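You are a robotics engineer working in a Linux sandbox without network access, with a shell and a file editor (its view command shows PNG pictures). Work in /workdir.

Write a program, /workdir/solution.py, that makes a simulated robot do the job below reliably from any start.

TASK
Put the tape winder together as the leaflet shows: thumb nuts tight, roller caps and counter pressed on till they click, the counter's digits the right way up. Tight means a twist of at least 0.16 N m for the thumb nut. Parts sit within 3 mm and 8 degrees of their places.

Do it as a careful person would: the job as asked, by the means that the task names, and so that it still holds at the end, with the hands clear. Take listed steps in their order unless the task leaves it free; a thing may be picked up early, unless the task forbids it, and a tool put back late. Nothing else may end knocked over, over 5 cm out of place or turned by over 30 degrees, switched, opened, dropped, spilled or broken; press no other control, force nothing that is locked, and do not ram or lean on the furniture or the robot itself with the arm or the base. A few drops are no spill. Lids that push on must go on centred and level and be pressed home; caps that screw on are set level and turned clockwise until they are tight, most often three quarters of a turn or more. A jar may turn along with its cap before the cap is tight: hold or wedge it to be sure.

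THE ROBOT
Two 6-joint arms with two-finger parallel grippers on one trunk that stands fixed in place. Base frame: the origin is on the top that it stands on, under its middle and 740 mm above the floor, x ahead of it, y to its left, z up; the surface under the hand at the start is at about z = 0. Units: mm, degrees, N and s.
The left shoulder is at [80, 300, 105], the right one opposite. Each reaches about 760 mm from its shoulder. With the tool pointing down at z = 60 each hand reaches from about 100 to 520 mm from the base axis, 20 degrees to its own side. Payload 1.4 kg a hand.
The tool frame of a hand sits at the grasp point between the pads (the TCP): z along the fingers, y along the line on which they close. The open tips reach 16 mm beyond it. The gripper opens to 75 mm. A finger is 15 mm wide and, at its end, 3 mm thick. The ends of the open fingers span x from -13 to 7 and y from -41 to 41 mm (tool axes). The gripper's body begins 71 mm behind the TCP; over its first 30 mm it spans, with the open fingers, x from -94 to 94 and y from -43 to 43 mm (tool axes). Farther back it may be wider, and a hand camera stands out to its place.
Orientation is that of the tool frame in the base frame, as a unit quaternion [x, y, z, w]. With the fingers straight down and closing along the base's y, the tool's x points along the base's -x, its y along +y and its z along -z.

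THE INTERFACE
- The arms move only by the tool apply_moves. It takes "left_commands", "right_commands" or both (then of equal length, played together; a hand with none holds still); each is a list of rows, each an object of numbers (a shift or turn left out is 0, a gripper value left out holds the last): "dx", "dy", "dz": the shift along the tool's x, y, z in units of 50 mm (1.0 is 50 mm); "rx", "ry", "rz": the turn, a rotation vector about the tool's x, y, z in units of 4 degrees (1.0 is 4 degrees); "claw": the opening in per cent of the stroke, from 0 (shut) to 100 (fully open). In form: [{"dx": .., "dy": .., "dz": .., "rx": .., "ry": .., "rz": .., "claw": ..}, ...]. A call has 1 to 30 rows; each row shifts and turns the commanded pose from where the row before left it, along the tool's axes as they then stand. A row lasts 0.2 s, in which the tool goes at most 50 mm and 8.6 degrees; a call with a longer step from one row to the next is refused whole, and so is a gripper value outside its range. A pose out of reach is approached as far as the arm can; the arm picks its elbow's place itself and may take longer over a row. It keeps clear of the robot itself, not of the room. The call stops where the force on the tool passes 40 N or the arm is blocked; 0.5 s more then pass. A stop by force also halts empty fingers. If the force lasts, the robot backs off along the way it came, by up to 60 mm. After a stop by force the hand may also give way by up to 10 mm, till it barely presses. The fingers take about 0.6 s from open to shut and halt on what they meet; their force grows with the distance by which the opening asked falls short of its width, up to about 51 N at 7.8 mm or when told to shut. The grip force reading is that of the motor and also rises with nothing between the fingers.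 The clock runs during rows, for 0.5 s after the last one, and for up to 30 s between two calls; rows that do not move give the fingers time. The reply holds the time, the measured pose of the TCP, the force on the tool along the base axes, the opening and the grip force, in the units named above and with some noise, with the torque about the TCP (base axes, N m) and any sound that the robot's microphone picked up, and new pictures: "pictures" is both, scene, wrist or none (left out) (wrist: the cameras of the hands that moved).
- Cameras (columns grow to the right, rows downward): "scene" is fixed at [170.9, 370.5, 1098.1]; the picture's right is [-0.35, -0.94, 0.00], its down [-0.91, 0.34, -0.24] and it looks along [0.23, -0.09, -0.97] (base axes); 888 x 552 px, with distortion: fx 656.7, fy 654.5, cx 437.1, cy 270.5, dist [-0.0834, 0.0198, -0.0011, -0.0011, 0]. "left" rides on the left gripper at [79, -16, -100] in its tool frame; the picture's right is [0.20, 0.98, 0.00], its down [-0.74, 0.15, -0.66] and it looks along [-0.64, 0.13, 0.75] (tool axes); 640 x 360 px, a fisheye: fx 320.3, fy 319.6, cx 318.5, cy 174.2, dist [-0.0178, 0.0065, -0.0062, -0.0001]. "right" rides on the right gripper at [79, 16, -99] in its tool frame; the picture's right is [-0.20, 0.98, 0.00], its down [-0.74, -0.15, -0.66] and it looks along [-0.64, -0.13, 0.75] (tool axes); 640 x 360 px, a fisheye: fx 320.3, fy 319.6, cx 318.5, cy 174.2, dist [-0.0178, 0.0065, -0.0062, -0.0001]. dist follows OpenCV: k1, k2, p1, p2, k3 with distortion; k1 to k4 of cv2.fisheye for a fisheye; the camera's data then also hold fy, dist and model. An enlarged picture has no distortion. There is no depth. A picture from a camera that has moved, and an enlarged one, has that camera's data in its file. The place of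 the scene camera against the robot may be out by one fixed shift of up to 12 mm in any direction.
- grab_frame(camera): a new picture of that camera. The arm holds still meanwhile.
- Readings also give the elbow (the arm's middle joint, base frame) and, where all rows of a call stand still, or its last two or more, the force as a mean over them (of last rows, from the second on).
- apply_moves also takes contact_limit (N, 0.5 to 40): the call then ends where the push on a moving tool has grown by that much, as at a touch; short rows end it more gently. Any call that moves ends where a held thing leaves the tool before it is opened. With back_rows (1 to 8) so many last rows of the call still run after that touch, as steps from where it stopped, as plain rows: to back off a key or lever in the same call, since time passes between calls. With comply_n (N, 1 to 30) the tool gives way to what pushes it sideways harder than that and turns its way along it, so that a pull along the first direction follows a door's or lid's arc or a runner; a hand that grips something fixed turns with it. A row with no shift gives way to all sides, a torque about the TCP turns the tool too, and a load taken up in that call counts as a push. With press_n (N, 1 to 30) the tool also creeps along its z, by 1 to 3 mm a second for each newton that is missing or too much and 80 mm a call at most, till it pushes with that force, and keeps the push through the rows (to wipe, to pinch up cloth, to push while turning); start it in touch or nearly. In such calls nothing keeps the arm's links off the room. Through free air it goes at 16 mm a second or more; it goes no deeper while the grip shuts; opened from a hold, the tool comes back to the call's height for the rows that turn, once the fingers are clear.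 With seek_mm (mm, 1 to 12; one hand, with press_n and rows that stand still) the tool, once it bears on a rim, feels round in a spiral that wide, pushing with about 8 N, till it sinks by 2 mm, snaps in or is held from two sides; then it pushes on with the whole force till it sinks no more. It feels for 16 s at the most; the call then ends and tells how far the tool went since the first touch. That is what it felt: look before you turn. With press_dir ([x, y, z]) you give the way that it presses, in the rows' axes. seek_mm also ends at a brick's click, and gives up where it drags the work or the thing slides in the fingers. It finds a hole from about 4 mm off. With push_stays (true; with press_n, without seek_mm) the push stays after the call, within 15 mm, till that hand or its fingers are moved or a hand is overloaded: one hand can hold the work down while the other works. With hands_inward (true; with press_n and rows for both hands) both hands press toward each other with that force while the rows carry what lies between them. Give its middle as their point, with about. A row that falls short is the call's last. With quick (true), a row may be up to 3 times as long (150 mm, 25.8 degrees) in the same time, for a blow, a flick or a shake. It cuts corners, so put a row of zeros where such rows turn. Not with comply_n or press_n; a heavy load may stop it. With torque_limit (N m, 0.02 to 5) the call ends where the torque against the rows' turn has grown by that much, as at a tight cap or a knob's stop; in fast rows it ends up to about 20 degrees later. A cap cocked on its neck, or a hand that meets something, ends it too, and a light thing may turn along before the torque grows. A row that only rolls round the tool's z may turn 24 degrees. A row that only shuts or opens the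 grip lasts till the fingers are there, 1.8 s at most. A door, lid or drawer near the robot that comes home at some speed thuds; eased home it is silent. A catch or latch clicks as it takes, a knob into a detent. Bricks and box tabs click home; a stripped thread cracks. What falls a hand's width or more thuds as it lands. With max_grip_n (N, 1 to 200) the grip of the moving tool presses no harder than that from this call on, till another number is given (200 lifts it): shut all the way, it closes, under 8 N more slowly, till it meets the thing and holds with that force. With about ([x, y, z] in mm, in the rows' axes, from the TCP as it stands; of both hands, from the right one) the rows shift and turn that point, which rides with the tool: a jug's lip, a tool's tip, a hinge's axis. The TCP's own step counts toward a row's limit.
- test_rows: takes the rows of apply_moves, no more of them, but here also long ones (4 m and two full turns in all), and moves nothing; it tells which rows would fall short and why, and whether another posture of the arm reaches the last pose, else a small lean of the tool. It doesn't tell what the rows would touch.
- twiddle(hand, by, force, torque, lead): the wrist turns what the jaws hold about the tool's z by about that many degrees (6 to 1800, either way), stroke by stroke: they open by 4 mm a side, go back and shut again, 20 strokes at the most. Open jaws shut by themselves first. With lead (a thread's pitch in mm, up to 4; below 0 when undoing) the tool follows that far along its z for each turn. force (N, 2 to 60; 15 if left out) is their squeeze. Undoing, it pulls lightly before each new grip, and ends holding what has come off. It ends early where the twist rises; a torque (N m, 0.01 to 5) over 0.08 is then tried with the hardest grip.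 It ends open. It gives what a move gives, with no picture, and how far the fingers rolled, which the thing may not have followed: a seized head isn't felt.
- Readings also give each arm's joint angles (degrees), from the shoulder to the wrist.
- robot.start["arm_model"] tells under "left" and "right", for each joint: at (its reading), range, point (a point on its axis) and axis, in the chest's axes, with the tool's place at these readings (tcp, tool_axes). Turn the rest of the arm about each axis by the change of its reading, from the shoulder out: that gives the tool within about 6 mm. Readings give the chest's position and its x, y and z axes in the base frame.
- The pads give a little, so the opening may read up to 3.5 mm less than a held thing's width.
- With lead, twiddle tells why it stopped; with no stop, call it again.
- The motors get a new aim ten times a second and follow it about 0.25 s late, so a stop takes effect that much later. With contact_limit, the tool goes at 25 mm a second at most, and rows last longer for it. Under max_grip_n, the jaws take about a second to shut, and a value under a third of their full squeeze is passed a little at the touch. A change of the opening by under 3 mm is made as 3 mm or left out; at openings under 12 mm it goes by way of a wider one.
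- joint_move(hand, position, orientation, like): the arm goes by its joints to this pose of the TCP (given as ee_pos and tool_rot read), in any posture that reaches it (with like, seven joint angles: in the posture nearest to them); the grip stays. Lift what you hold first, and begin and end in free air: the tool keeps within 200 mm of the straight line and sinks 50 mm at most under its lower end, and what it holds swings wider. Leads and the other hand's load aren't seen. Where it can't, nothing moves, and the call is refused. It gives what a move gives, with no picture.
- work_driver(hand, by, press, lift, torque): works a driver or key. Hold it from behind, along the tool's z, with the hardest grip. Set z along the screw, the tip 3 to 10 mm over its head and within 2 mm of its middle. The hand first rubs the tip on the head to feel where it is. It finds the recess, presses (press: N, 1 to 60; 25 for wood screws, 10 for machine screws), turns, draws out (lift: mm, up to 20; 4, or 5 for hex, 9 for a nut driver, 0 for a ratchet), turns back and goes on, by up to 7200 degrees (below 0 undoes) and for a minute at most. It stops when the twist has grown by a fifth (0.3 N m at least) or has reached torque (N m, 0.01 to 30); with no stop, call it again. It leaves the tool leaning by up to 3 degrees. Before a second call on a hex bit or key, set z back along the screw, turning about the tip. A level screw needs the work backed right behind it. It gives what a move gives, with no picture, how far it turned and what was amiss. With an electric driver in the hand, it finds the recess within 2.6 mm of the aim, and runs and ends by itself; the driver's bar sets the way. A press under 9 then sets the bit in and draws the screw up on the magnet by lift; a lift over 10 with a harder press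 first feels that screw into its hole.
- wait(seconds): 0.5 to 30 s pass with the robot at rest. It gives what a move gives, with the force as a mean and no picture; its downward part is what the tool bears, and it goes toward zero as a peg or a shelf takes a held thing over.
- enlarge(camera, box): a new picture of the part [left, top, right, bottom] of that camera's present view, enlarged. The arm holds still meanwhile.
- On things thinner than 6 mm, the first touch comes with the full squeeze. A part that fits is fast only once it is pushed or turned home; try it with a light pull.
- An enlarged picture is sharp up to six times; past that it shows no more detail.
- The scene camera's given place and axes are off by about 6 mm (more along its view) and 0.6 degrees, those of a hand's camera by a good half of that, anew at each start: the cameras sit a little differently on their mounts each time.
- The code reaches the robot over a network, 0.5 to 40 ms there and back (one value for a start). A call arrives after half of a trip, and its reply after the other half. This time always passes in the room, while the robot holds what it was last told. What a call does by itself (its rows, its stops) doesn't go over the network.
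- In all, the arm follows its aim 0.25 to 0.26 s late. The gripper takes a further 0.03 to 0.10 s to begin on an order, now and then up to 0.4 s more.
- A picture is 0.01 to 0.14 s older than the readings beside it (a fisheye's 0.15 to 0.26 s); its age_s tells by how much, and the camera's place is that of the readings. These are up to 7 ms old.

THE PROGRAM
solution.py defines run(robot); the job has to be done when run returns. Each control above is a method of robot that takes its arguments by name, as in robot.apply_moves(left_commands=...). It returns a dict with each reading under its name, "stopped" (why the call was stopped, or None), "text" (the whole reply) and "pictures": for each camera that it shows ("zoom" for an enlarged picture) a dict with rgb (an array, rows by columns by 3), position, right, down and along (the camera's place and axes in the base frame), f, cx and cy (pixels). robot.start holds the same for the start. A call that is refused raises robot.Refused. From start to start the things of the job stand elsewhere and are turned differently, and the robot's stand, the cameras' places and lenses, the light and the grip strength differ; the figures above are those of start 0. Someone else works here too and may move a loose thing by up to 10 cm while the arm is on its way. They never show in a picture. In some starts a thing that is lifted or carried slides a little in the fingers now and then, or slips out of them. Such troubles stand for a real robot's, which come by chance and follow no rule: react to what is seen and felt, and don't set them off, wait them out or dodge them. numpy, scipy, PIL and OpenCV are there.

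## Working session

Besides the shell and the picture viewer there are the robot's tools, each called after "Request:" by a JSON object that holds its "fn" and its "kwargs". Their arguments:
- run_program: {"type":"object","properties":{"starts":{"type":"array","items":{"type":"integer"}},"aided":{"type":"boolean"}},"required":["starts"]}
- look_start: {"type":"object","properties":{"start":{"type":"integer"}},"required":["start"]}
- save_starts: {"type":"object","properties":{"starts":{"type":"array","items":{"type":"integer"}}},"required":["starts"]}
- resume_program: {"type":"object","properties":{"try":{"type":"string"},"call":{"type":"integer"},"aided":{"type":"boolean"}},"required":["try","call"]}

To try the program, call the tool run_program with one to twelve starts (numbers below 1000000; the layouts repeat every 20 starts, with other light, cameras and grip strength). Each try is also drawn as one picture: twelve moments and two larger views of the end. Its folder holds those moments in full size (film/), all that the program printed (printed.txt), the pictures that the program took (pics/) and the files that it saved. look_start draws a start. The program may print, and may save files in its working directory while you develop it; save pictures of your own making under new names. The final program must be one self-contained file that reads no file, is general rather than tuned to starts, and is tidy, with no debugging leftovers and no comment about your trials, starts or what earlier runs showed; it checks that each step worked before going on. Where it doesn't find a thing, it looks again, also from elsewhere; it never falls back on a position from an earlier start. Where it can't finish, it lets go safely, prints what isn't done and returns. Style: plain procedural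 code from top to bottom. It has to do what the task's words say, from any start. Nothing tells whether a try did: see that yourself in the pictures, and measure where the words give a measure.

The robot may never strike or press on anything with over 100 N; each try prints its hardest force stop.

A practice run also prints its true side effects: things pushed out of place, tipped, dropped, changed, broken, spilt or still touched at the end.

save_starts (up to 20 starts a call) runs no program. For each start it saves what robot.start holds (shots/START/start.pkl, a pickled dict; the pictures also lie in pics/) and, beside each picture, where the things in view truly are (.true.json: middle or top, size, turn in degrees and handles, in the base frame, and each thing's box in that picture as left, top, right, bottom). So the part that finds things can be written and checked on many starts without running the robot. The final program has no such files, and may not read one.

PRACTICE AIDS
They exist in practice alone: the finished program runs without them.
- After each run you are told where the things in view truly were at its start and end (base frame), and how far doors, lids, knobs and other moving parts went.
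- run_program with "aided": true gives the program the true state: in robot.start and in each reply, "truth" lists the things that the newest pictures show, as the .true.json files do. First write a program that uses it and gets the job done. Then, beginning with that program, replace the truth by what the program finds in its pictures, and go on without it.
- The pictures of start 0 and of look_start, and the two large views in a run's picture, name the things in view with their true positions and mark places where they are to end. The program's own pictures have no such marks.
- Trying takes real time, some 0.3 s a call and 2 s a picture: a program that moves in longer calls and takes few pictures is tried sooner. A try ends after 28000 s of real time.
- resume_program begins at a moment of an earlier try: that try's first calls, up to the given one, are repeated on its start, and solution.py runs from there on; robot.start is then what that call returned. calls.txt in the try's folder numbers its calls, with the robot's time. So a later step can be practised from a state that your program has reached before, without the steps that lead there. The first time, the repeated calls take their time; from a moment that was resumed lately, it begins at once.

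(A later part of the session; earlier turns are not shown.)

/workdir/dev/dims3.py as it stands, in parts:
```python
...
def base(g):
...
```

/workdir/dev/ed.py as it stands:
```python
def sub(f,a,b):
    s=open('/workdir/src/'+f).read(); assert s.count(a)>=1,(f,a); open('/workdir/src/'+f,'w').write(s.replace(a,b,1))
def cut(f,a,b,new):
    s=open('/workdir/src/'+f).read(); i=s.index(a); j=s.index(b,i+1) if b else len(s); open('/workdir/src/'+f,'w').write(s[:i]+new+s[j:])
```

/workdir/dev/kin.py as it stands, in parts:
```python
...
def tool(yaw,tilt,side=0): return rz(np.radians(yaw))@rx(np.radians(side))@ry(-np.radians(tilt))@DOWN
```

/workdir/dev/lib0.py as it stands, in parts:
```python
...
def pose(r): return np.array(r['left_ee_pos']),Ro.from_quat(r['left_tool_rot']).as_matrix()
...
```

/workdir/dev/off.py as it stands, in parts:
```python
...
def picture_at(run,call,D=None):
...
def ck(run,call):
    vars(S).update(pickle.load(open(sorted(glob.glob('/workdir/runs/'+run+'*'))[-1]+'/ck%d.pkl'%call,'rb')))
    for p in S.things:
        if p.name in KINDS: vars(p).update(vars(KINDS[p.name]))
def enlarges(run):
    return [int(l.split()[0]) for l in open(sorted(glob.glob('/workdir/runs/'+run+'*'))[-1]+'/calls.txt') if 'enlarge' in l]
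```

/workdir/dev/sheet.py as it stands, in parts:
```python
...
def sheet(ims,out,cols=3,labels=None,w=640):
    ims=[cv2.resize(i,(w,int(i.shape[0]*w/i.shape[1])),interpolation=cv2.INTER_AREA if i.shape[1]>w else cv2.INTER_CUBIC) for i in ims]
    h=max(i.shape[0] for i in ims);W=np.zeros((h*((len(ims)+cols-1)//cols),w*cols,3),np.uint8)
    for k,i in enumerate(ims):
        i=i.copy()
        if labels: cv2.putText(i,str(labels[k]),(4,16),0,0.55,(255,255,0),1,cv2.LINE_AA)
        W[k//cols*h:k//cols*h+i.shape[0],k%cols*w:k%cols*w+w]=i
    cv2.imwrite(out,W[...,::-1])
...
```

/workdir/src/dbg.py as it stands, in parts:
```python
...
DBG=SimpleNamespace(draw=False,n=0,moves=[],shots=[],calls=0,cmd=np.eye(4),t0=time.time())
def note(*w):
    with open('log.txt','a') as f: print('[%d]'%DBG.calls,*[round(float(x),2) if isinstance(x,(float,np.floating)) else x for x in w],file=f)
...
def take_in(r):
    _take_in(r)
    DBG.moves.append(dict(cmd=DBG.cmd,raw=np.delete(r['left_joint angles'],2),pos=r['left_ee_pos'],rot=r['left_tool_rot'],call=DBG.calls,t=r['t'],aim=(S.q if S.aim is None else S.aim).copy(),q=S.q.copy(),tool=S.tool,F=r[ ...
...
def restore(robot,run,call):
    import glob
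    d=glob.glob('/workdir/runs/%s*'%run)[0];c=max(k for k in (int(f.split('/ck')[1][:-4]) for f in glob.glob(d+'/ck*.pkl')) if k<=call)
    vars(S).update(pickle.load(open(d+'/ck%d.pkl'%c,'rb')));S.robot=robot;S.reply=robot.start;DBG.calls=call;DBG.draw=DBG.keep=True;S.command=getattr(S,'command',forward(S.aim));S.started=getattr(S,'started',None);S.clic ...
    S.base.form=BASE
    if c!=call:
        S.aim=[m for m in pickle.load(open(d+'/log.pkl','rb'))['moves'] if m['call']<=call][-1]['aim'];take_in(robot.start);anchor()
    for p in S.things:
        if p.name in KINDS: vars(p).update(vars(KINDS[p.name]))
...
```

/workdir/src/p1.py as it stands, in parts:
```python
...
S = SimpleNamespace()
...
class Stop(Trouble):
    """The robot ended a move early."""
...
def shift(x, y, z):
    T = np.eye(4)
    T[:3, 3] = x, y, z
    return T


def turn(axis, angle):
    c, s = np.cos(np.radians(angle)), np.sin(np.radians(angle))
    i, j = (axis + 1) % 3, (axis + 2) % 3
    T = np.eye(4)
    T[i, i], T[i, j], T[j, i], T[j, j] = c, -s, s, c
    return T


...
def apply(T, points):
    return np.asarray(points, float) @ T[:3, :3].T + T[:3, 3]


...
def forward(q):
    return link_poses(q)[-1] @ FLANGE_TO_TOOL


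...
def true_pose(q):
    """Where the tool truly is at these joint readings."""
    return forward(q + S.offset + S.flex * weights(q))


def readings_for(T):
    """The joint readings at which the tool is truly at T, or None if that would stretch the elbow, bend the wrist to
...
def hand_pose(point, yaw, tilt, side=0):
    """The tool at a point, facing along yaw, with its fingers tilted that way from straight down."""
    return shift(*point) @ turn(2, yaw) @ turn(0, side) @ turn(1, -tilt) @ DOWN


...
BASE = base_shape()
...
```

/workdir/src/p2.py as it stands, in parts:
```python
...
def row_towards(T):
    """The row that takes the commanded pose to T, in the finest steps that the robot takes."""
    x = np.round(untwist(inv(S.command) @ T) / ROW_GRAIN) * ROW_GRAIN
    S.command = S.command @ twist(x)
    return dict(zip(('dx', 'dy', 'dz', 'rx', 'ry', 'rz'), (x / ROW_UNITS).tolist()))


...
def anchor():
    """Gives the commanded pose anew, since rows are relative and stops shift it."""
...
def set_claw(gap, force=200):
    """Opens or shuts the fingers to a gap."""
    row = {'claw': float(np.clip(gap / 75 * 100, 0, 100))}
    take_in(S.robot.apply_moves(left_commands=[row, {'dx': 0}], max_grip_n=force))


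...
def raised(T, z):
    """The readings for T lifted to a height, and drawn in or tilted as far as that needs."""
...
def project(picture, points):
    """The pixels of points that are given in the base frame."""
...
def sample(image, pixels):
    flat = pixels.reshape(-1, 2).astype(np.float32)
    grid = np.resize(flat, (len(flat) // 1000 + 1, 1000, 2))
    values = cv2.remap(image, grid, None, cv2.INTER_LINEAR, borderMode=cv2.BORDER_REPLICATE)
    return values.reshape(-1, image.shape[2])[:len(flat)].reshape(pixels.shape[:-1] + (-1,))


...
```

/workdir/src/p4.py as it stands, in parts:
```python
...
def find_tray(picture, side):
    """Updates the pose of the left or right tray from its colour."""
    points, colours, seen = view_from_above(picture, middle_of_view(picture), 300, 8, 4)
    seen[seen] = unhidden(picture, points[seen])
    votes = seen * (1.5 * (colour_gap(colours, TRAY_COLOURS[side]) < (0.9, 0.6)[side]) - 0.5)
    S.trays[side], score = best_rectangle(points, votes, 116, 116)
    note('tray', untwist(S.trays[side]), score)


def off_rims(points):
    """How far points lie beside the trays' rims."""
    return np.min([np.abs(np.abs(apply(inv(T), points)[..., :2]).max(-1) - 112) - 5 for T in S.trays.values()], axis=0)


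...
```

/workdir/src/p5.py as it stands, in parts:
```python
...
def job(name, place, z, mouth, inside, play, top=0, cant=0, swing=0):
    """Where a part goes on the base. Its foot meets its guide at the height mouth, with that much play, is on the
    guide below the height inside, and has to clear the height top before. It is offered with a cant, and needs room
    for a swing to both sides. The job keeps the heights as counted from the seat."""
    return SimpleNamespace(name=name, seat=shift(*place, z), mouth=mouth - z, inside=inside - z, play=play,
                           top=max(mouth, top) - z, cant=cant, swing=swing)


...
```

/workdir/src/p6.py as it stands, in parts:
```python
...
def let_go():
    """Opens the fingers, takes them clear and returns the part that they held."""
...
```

View /workdir/pics/s.png

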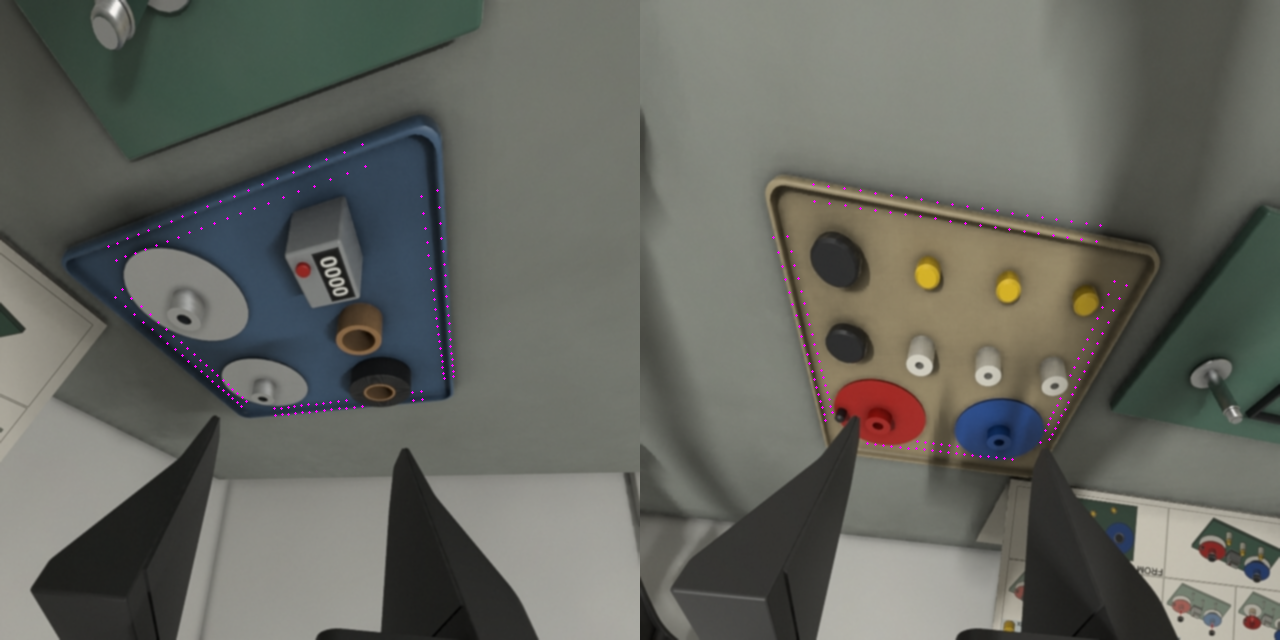

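```bash
cd /workdir && grep -rh -o '"name": "r[a-z]* tray"[^}]*' shots/9 shots/0 | head -3 | cut -c1-300; cat > dev/s9.py <<'E'
import sys;sys.path.insert(0,'/workdir/dev')
exec(open('/workdir/dev/off.py').read())
ims=[]
for run,cs in (('034_start9',((693,447),(291,43))),):
    d=glob.glob('/workdir/runs/'+run)[0]
    c=min(int(os.path.basename(f)[2:-4]) for f in glob.glob(d+'/ck*.pkl'));ck(run,c)
    for side in (0,1):
        picture=picture_at(run,[k for k in enlarges(run) if k<=c][-4:][side+2*side])
        T=shift(*cs[side],0)@turn(2,45);t=np.arange(-150,150,.5)
        P=apply(T,np.stack(np.broadcast_arrays(t[None],t[:,None],9.),-1))
        im=sample(picture.image,project(picture,P)).astype(np.uint8).copy()
        for v in (-130,-120,-110,110,120,130):
            im[(v+150)*2,::4]=(255,0,0);im[::4,(v+150)*2]=(255,0,0)
        ims.append(im)
sheet(ims,'/workdir/pics/s.png',2,None,600)
E
python3 dev/s9.py
```

```text
(no output)
```

View /workdir/pics/s.png

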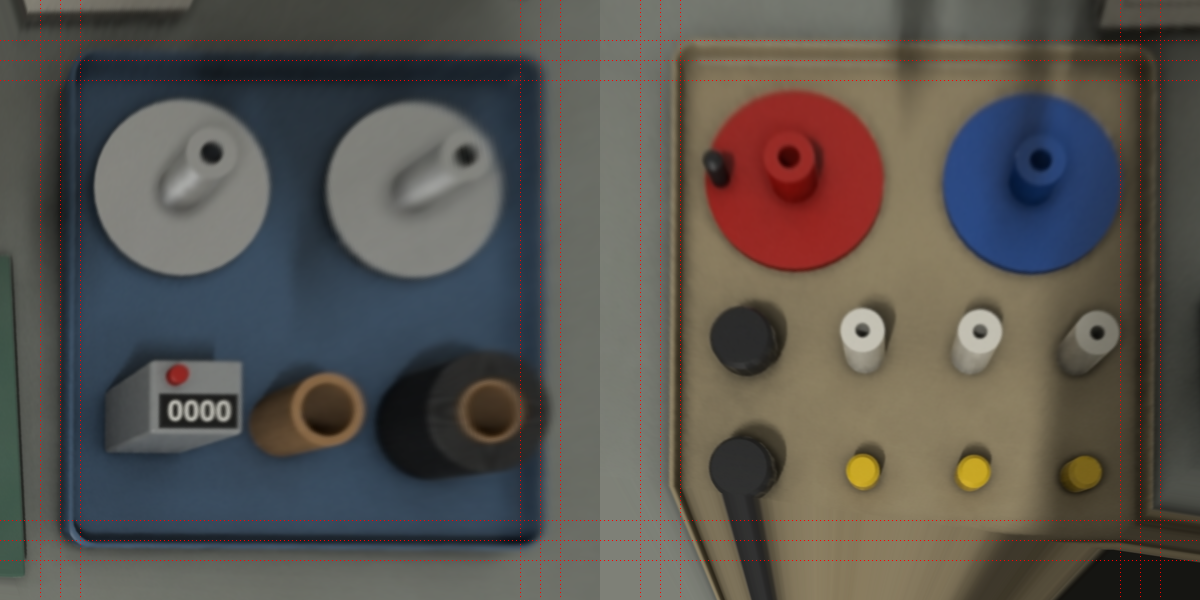

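```bash
cd /workdir && cat > /tmp/e.py <<'E'
exec(open('/workdir/dev/ed.py').read())
sub('p4.py',"votes, 116, 116)","votes, 122, 122)")
sub('p4.py',".max(-1) - 112) - 5 for",".max(-1) - 119) - 5 for")
sub('dbg.py',"    S.base.form=BASE\n","    S.base.form=BASE\n    if not hasattr(S,'trays'): S.trays={0:S.base.pose@shift(-285,76,0),1:S.base.pose@shift(285,76,0)}\n")
E
python3 /tmp/e.py; sed -i 's/116/122/g' dev/s5.py; python3 dev/s5.py | grep tray | tr -s ' ' | paste - - ; cat > src/t14.py <<'E'
_do_job=do_job
DROP=SimpleNamespace(todo=False,rng=None)
def do_job(job):
    DBG.draw=True;DROP.todo=True
    DROP.rng=DROP.rng or np.random.default_rng(int(abs(S.base.pose[0,3])*1000))
    try: _do_job(job)
    except Trouble as t:
        note('FAILED JOB',job.name);print('FAILED',job.name)
        if S.held: let_go()
        if 'flange' in job.name or job.name=='guide roller': raise
def screw_home(job): pass
_seated=seated
def seated(job,part): return True if job.name=='thumb nut' else _seated(job,part)
_lift=lift
def lift():
    _lift()
    if DROP.todo:
        DROP.todo=False;r=DROP.rng
        q=raised(S.tool,S.tool[2,3]+r.uniform(8,30));way=readings_for(hand_pose(apply(S.base.pose,(0,0,90)),0,20))-q
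        w=way*r.uniform(0,.22)
        rows=[row_towards(forward(q)),row_towards(forward(q+w*.33)),dict(row_towards(forward(q+w*.66)),claw=(S.width+7)/.75),row_towards(forward(q+w))]
        note('DROP',S.held.name,(true_pose(q+w*.8)@S.grip)[:3,3])
        try: take_in(S.robot.apply_moves(left_commands=rows))
        except S.robot.Refused: set_claw(S.width+7)
        S.aim=S.q;anchor();set_claw(0,20)
        raise Stop('dropped on purpose')
def print(*a,_p=print,**k):
    if k or 'on purpose' not in str(a[-1]): _p(*a,**k)
E
sh b.sh t14
```

```text
tray [690.42 453.77 0. 0. 0. 45. ] 0.42	tray [291.41 43.3 0. 0. 0. 45. ] 0.42
tray [636.46 425.21 0. 0. 0. 48. ] 0.57	tray [245.61 -0.85 0. 0. 0. 45. ] 0.54
tray [688.78 445.06 0. 0. 0. 45. ] 0.43	tray [276.64 31.24 0. 0. 0. 54. ] 0.39
tray [674.2 456.86 0. 0. 0. 45. ] 0.46	tray [271.12 31.98 0. 0. 0. 45. ] 0.46
tray [673.29 453.26 0. 0. 0. 45. ] 0.49	tray [262.53 29.12 0. 0. 0. 54. ] 0.4
tray [645.89 490.27 0. 0. 0. 45. ] 0.47	tray [232.34 72.19 0. 0. 0. 42. ] 0.48
```

Request:
{"fn": "run_program", "kwargs": {"starts": [1,3,5,7]}}

```text
start 1: the program ran to its end; ended at 1248 s after 787 calls; force stops 0; side effects: none; picture: runs/038_start1/film.png
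truly, at the start (base frame, mm): winder base middle [373.0, 290.0, 34.0], turned -131.0 degrees; lower flange middle [707.0, 445.0, 14.0], turned -135.0 degrees; lower flange middle [622.0, 361.0, 14.0], turned -135.0 degrees; full roll middle [631.0, 539.0, 14.0], turned -135.0 degrees; upper flange middle [304.0, 42.0, 12.0], turned -135.0 degrees; empty core middle [576.0, 484.0, 14.0], turned -135.0 degrees; crank flange middle [219.0, -42.0, 12.0], turned -135.0 degrees; guide roller middle [260.0, 120.0, 16.0], turned -135.0 degrees; guide roller middle [222.0, 82.0, 16.0], turned -135.0 degrees; guide roller middle [184.0, 44.0, 16.0], turned -135.0 degrees; thumb nut middle [99.0, 47.0, 13.0], turned 135.0 degrees; thumb nut middle [143.0, 3.0, 13.0], turned 135.0 degrees; roller cap middle [216.0, 164.0, 11.0], turned 135.0 degrees; roller cap middle [178.0, 126.0, 11.0], turned 135.0 degrees; roller cap middle [140.0, 88.0, 11.0], turned 135.0 degrees; counter middle [525.0, 433.0, 23.0], turned -135.0 degrees
truly, at the end (base frame, mm): winder base middle [371.0, 310.0, 34.0], turned -136.0 degrees; lower flange middle [324.0, 236.0, 28.0], turned -166.0 degrees; lower flange middle [446.0, 355.0, 28.0], turned -147.0 degrees; full roll middle [446.0, 355.0, 31.0], turned -125.0 degrees; upper flange middle [446.0, 355.0, 49.0], turned -85.0 degrees; empty core middle [323.0, 236.0, 31.0], turned -163.0 degrees; crank flange middle [210.0, -12.0, 12.0], turned -134.0 degrees; guide roller middle [260.0, 120.0, 16.0], turned -135.0 degrees; guide roller middle [222.0, 82.0, 16.0], turned -135.0 degrees; guide roller middle [184.0, 44.0, 16.0], turned -135.0 degrees; thumb nut middle [99.0, 47.0, 13.0], turned 135.0 degrees; thumb nut middle [143.0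, 3.0, 13.0], turned 135.0 degrees; roller cap middle [216.0, 164.0, 11.0], turned 135.0 degrees; roller cap middle [178.0, 126.0, 11.0], turned 135.0 degrees; roller cap middle [140.0, 88.0, 11.0], turned 135.0 degrees; counter middle [392.0, 289.0, 33.0], turned -136.0 degrees
Trying again: the empty core did not find its guide
Trying again: the base was not where it had been
Trying again: the empty core did not find its guide
Trying again: the empty core did not find its guide
Trying again: the empty core did not find its guide
Trying again: the base was not where it had been
Trying again: the empty core did not find its guide
FAILED empty core
Trying again: the full roll was not seen in the fingers
Trying again: the full roll was not seen in the fingers
Trying again: there is no way to take the crank flange
Trying again: there is no way to take the crank flange
Trying again: there is no way to take the crank flange
Trying again: there is no way to take the crank flange
Trying again: there is no way to take the crank flange
Trying again: there is no way to take the crank flange
Trying again: there is no way to take the crank flange
Trying again: there is no way to take the crank flange
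FAILED crank flange
Giving up: the crank flange could not be fitted
Not done: crank flange, thumb nut, thumb nut, guide roller, guide roller, guide roller, roller cap, roller cap, roller cap

start 3: the program ran to its end; ended at 2386 s after 1345 calls; force stops 0; side effects: none; picture: runs/038_start3/film.png
truly, at the start (base frame, mm): winder base middle [433.0, 311.0, 34.0], turned -133.0 degrees; lower flange middle [778.0, 445.0, 14.0], turned -135.0 degrees; lower flange middle [693.0, 361.0, 14.0], turned -135.0 degrees; full roll middle [701.0, 539.0, 14.0], turned -135.0 degrees; upper flange middle [375.0, 42.0, 12.0], turned -135.0 degrees; empty core middle [647.0, 484.0, 14.0], turned -135.0 degrees; crank flange middle [290.0, -42.0, 12.0], turned -135.0 degrees; guide roller middle [331.0, 120.0, 16.0], turned -135.0 degrees; guide roller middle [293.0, 82.0, 16.0], turned -135.0 degrees; guide roller middle [255.0, 44.0, 16.0], turned -135.0 degrees; thumb nut middle [170.0, 47.0, 13.0], turned 135.0 degrees; thumb nut middle [214.0, 3.0, 13.0], turned 135.0 degrees; roller cap middle [287.0, 164.0, 11.0], turned 135.0 degrees; roller cap middle [249.0, 126.0, 11.0], turned 135.0 degrees; roller cap middle [211.0, 88.0, 11.0], turned 135.0 degrees; counter middle [595.0, 433.0, 23.0], turned -135.0 degrees
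truly, at the end (base frame, mm): winder base middle [432.0, 311.0, 34.0], turned -133.0 degrees; lower flange middle [389.0, 235.0, 28.0], turned -147.0 degrees; lower flange middle [506.0, 361.0, 28.0], turned -122.0 degrees; full roll middle [505.0, 360.0, 31.0], turned 163.0 degrees; upper flange middle [506.0, 361.0, 49.0], turned -91.0 degrees; empty core middle [388.0, 236.0, 31.0], turned -145.0 degrees; crank flange middle [388.0, 235.0, 49.0], turned -132.0 degrees; guide roller middle [403.0, 338.0, 30.0], turned -156.0 degrees; guide roller middle [432.0, 396.0, 30.0], turned -77.0 degrees; guide roller middle [347.0, 305.0, 30.0], turned -137.0 degrees; thumb nut middle [505.0, 361.0, 75.0], turned 54.0 degrees; thumb nut middle [286.0, 419.0, 9.0], turned -145.0 degrees; roller cap middle [348.0, 305.0, 50.0], turned 106.0 degrees; roller cap middle [432.0, 396.0, 50.0], turned 171.0 degrees; roller cap middle [403.0, 339.0, 50.0], turned -160.0 degrees; counter middle [454.0, 291.0, 33.0], turned -133.0 degrees
Trying again: stopped in row 9 (left hand): the held thing left the tool; the commanded pose is now the measured one
Trying again: the thumb nut was not where it had been
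Trying again: the thumb nut was not seen in the fingers
Trying again: a place is out of reach
Trying again: the thumb nut cannot be put on as it lies in the fingers
Trying again: there is no way to take the thumb nut
Trying again: there is no way to take the thumb nut
Trying again: there is no way to take the thumb nut
Trying again: there is no way to take the thumb nut
Trying again: there is no way to take the thumb nut
Trying again: there is no way to take the thumb nut
Trying again: there is no way to take the thumb nut
Trying again: there is no way to take the thumb nut
FAILED thumb nut
Trying again: stopped in row 4 (left hand): the held thing left the tool; the commanded pose is now the measured one
The tape winder is put together.

start 5: the program ran to its end; ended at 1714 s after 1051 calls; force stops 1, the hardest at 40 N; side effects: none; picture: runs/038_start5/film.png
truly, at the start (base frame, mm): winder base middle [445.0, 289.0, 34.0], turned -134.0 degrees; lower flange middle [778.0, 445.0, 14.0], turned -135.0 degrees; lower flange middle [693.0, 361.0, 14.0], turned -135.0 degrees; full roll middle [701.0, 539.0, 14.0], turned -135.0 degrees; upper flange middle [375.0, 42.0, 12.0], turned -135.0 degrees; empty core middle [647.0, 484.0, 14.0], turned -135.0 degrees; crank flange middle [290.0, -42.0, 12.0], turned -135.0 degrees; guide roller middle [331.0, 120.0, 16.0], turned -135.0 degrees; guide roller middle [293.0, 82.0, 16.0], turned -135.0 degrees; guide roller middle [255.0, 44.0, 16.0], turned -135.0 degrees; thumb nut middle [170.0, 47.0, 13.0], turned 135.0 degrees; thumb nut middle [214.0, 3.0, 13.0], turned 135.0 degrees; roller cap middle [287.0, 164.0, 11.0], turned 135.0 degrees; roller cap middle [249.0, 126.0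, 11.0], turned 135.0 degrees; roller cap middle [211.0, 88.0, 11.0], turned 135.0 degrees; counter middle [595.0, 433.0, 23.0], turned -135.0 degrees
truly, at the end (base frame, mm): winder base middle [445.0, 290.0, 34.0], turned -135.0 degrees; lower flange middle [399.0, 215.0, 28.0], turned -152.0 degrees; lower flange middle [520.0, 336.0, 28.0], turned -140.0 degrees; full roll middle [519.0, 336.0, 31.0], turned -162.0 degrees; upper flange middle [520.0, 337.0, 49.0], turned -99.0 degrees; empty core middle [400.0, 214.0, 31.0], turned 112.0 degrees; crank flange middle [399.0, 215.0, 49.0], turned -122.0 degrees; guide roller middle [360.0, 287.0, 30.0], turned -62.0 degrees; guide roller middle [447.0, 375.0, 30.0], turned -88.0 degrees; guide roller middle [416.0, 318.0, 30.0], turned -75.0 degrees; thumb nut middle [520.0, 337.0, 75.0], turned 169.0 degrees; thumb nut middle [399.0, 215.0, 75.0], turned 179.0 degrees; roller cap middle [360.0, 287.0, 50.0], turned 160.0 degrees; roller cap middle [448.0, 375.0, 50.0], turned -172.0 degrees; roller cap middle [417.0, 318.0, 50.0], turned -161.0 degrees; counter middle [466.0, 269.0, 33.0], turned -135.0 degrees
Trying again: stopped in row 2 (left hand): the force on the tool passed its limit at 40 N (the readings are from after the stop); the commanded pose is now the measured one
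Trying again: the fingers did not close on the guide roller
Trying again: the guide roller was not where it had been
Trying again: the roller cap was not where it had been
Trying again: the roller cap was not where it had been
The tape winder is put together.

start 7: the program ran to its end; ended at 1427 s after 830 calls; force stops 0; side effects: none; picture: runs/038_start7/film.png
truly, at the start (base frame, mm): winder base middle [379.0, 283.0, 34.0], turned -136.0 degrees; lower flange middle [707.0, 445.0, 14.0], turned -135.0 degrees; lower flange middle [622.0, 361.0, 14.0], turned -135.0 degrees; full roll middle [631.0, 539.0, 14.0], turned -135.0 degrees; upper flange middle [304.0, 42.0, 12.0], turned -135.0 degrees; empty core middle [576.0, 484.0, 14.0], turned -135.0 degrees; crank flange middle [219.0, -42.0, 12.0], turned -135.0 degrees; guide roller middle [260.0, 120.0, 16.0], turned -135.0 degrees; guide roller middle [222.0, 82.0, 16.0], turned -135.0 degrees; guide roller middle [184.0, 44.0, 16.0], turned -135.0 degrees; thumb nut middle [99.0, 47.0, 13.0], turned 135.0 degrees; thumb nut middle [143.0, 3.0, 13.0], turned 135.0 degrees; roller cap middle [216.0, 164.0, 11.0], turned 135.0 degrees; roller cap middle [178.0, 126.0, 11.0], turned 135.0 degrees; roller cap middle [140.0, 88.0, 11.0], turned 135.0 degrees; counter middle [525.0, 433.0, 23.0], turned -135.0 degrees
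truly, at the end (base frame, mm): winder base middle [379.0, 283.0, 34.0], turned -136.0 degrees; lower flange middle [331.0, 209.0, 28.0], turned -152.0 degrees; lower flange middle [454.0, 328.0, 28.0], turned -115.0 degrees; full roll middle [453.0, 328.0, 31.0], turned -113.0 degrees; upper flange middle [454.0, 328.0, 49.0], turned -83.0 degrees; empty core middle [330.0, 209.0, 31.0], turned -170.0 degrees; crank flange middle [331.0, 209.0, 49.0], turned -135.0 degrees; guide roller middle [382.0, 368.0, 30.0], turned -149.0 degrees; guide roller middle [351.0, 312.0, 30.0], turned -76.0 degrees; guide roller middle [294.0, 281.0, 30.0], turned -76.0 degrees; thumb nut middle [455.0, 328.0, 75.0], turned -139.0 degrees; thumb nut middle [331.0, 208.0, 75.0], turned -164.0 degrees; roller cap middle [351.0, 311.0, 50.0], turned 113.0 degrees; roller cap middle [383.0, 368.0, 50.0], turned -152.0 degrees; roller cap middle [294.0, 281.0, 50.0], turned -160.0 degrees; counter middle [400.0, 261.0, 33.0], turned -135.0 degrees
The tape winder is put together.
```

```bash
cd /workdir; ./LL 038_start1 0 2000 | awk '/===== empty core/{n=1} /===== full/{n=0} n' | grep -v 'held?' | head -64 | cut -c1-125
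```

```text
[229] ===== empty core None
[229] plan empty core ((20.07), 22, 0) 10.4
[233] loose empty core [575.11 488.87 2.45] moved [-0.75 0.37 0.16] lean 0.24 0.99 0.5
[235] loose empty core [575.3 487.64 1.24] moved [ 0.18 -1.23 -1.21] lean 0.29 0.95 0.64
[235] grasp miss [-1.82 -0.15 -0.98 -0.1 -0.58 -0.33]
[236] gap 32.9 34 12.8
[238] held empty core [ 0.14 0.19 1.15 -0. 0.17 -0. ] 0.94
[238] DROP empty core [563.85 473.44 61.95]
[241] TROUBLE dropped on purpose
[249] plan empty core ((20.05), 22, 0) 10.4
[253] loose empty core [565.23 484.68 1.94] moved [ 0.52 0.41 -0.35] lean 0.26 0.99 0.51
[255] loose empty core [565. 484.52 1.65] moved [-0.23 -0.16 -0.29] lean 0.27 0.96 0.69
[255] grasp miss [-2.09 -1.91 -1.47 0.13 -0.64 0.08]
[256] gap 32.9 34 12.4
[258] held empty core [ 1.02 0.17 1.02 0.1 0.02 -0. ] 0.95
[261] base [ 1.07 0.11 0.17 -0.09 -0.16 0.03] 0.89
[264] base [-0.94 -0.08 -0.23 -0.11 -0.18 -0.09] 0.92
[264] line up [-0.67 10.15 -1.94] askew 0.3
[268] base [ 0.43 0.6 0.06 0.04 -0.21 -0.04] 0.9
[268] line up [0.13 6.52 0.13] askew 0.64
[271] base [-0. 0.17 0.35 0.07 -0.25 0.06] 0.91
[271] lowered [ -0.79 1.53 14.15 5.46 -4.05 110.09] inside 14.5 [-1.0, 0.5, 0.4]
[273] base [-0.72 -0.86 -0.65 -0. -0.17 0.09] 0.92
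[273] line up [-0.03 10.16 -0.68] askew 0.17
[276] base [ 0.72 0.58 0.79 0.1 -0.2 -0.07] 0.89
[276] lowered [ -0.89 1.74 17.02 6.11 -4.36 109.76] inside 14.5 [-0.1, 0.0, 1.2]
[278] base [-0.09 -0.07 -0.35 -0.09 -0.12 -0.04] 0.91
[278] line up [-0.15 9.89 -1.55] askew 0.1
[280] base [-0.36 -0.28 -0.03 0.01 -0.23 0.06] 0.92
[280] line up [-0.12 9.63 0.21] askew 0.24
[283] base [-0.08 0.35 0.2 0.16 -0.23 -0.01] 0.91
[283] lowered [ -0.85 1.85 14.24 5.79 -4.22 109.92] inside 14.5 [1.2, -1.3, 0.7]
[285] base [ 0.7 -0.1 -0.62 -0.05 -0.24 -0.03] 0.89
[285] line up [-0.07 10.34 0.52] askew 0.23
[288] base [-0.28 0.07 1.03 0.12 -0.19 0.03] 0.9
[288] lowered [ -0.72 1.95 15.5 5.67 -4.32 109.92] inside 14.5 [0.7, -0.5, 1.3]
[290] base [ 0.07 -0.3 -0.82 -0.06 -0.2 0.06] 0.92
[290] line up [ 0.34 10.9 -0.45] askew 0.15
[293] base [-0.74 -0.23 0.54 0.13 -0.24 0.12] 0.91
[293] lowered [ -1.1 1.68 16.35 5.67 -4.15 109.98] inside 14.5 [-0.7, 0.0, 0.9]
[295] base [ 0.76 0.14 -0.28 -0.09 -0.25 -0.2 ] 0.91
[295] line up [ 0.22 11.31 -1.71] askew 0.22
[297] base [ 0.18 0.76 0.33 0.09 -0.11 -0.08] 0.92
[297] line up [ 0.19 6.52 -0.97] askew 0.62
[300] base [-0.86 -0.96 -0.25 0.11 -0.24 0.28] 0.89
[300] lowered [ -0.91 1.28 14.78 5.75 -4.21 109.97] inside 14.5 [-0.7, -0.5, 0.9]
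[300] TROUBLE the empty core did not find its guide
[302] set down [248.85 418.73 21.09] 0.58
[313] plan empty core ((32.38), 16, 0) 5.74
[317] loose empty core [252.23 421.54 1.26] moved [ 0.11 -0.31 0.2 ] lean 0.3 1.0 0.53
[319] loose empty core [252.27 422.02 1.09] moved [ 0.03 0.47 -0.17] lean 0.32 1.0 0.58
[321] grasp miss [-0.23 -0.49 1.23 0.04 -0.46 0.06]
[322] gap 32.9 34 10.6
[324] held empty core [ 0.4 0.24 -0.21 0.02 -0.24 -0. ] 0.9
[327] base [-2.19 -2.51 0.78 -0.07 -0.05 0.09] 0.39
[331] base guesses [(0.40), (0.84)]
[331] TROUBLE the base was not where it had been
[334] held empty core [ 0.1 -0.01 -0.1 0.03 -0.04 -0. ] 0.88
[337] base [-0.28 -0.33 -0.12 -0.02 -0.02 -0.05] 0.9
[340] base [ 0.19 0.71 -0.47 -0.07 -0.12 -0.19] 0.87
[340] line up [-0.26 10.81 -1.29] askew 0.35
[342] base [-0.15 -0.34 0.71 0.12 -0.06 0.12] 0.86
[342] line up [-0.28 6.27 0.64] askew 0.78
[345] base [ 0.06 0.7 0.16 0.08 -0.03 0. ] 0.87
```

```bash
cd /workdir; ls; ls src dev; wc -l src/*.py; cat b.sh; cat LL
```

```text
L
LL
b.sh
dev
pics
runs
shots
solution.py
src
src_v1
src_v2
start0
dev:
cal1.py
cal2.py
dims.py
dims2.py
dims3.py
e1.py
e2.py
e3.py
e4.py
e5.py
ed.py
fing.py
fing2.py
fits1.pkl
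fits2.pkl
fits3.pkl
geo1.py
geo2.py
j1.py
j2.py
kin.py
knob.py
leaf.py
lib0.py
mv.py
o1.py
o2.py
o3.py
o4.py
off.py
plan1.py
r1.py
r3.py
reach.py
reach2.py
s2.py
s3.py
s4.py
s5.py
s6.py
s7.py
s8.py
s9.py
sheet.py
stiff.py
v.py
vc.py
vis.py
vo.py

src:
dbg.py
p1.py
p2.py
p3.py
p4.py
p5.py
p6.py
p7.py
p8.py
t0.py
t1.py
t10.py
t11.py
t12.py
t13.py
t14.py
t2.py
t3.py
t4.py
t5.py
t6.py
t7.py
t8.py
t9.py
   57 src/dbg.py
  364 src/p1.py
  363 src/p2.py
  157 src/p3.py
  203 src/p4.py
  143 src/p5.py
  329 src/p6.py
   82 src/p7.py
  146 src/p8.py
    4 src/t0.py
    8 src/t1.py
   27 src/t10.py
   22 src/t11.py
    7 src/t12.py
   17 src/t13.py
   28 src/t14.py
   15 src/t2.py
   34 src/t3.py
   24 src/t4.py
   27 src/t5.py
   21 src/t6.py
   25 src/t7.py
   27 src/t8.py
   15 src/t9.py
 2145 total
cd /workdir; cat src/p?.py src/$1.py src/dbg.py > solution.py
#!/bin/bash
# LL run from to
sed 's/np.float64//g' /workdir/runs/$1*/log.txt | grep -v 'settle\|found\|stops so far\|stray?\|joint_move' | awk -v a=$2 -v b=$3 '{n=substr($1,2)+0} n>=a && n<=b' | sed -E 's/([0-9]\.[0-9]{2})[0-9]+/\1/g; s/ +/ /g' | cut -c1-${4:-150}
```

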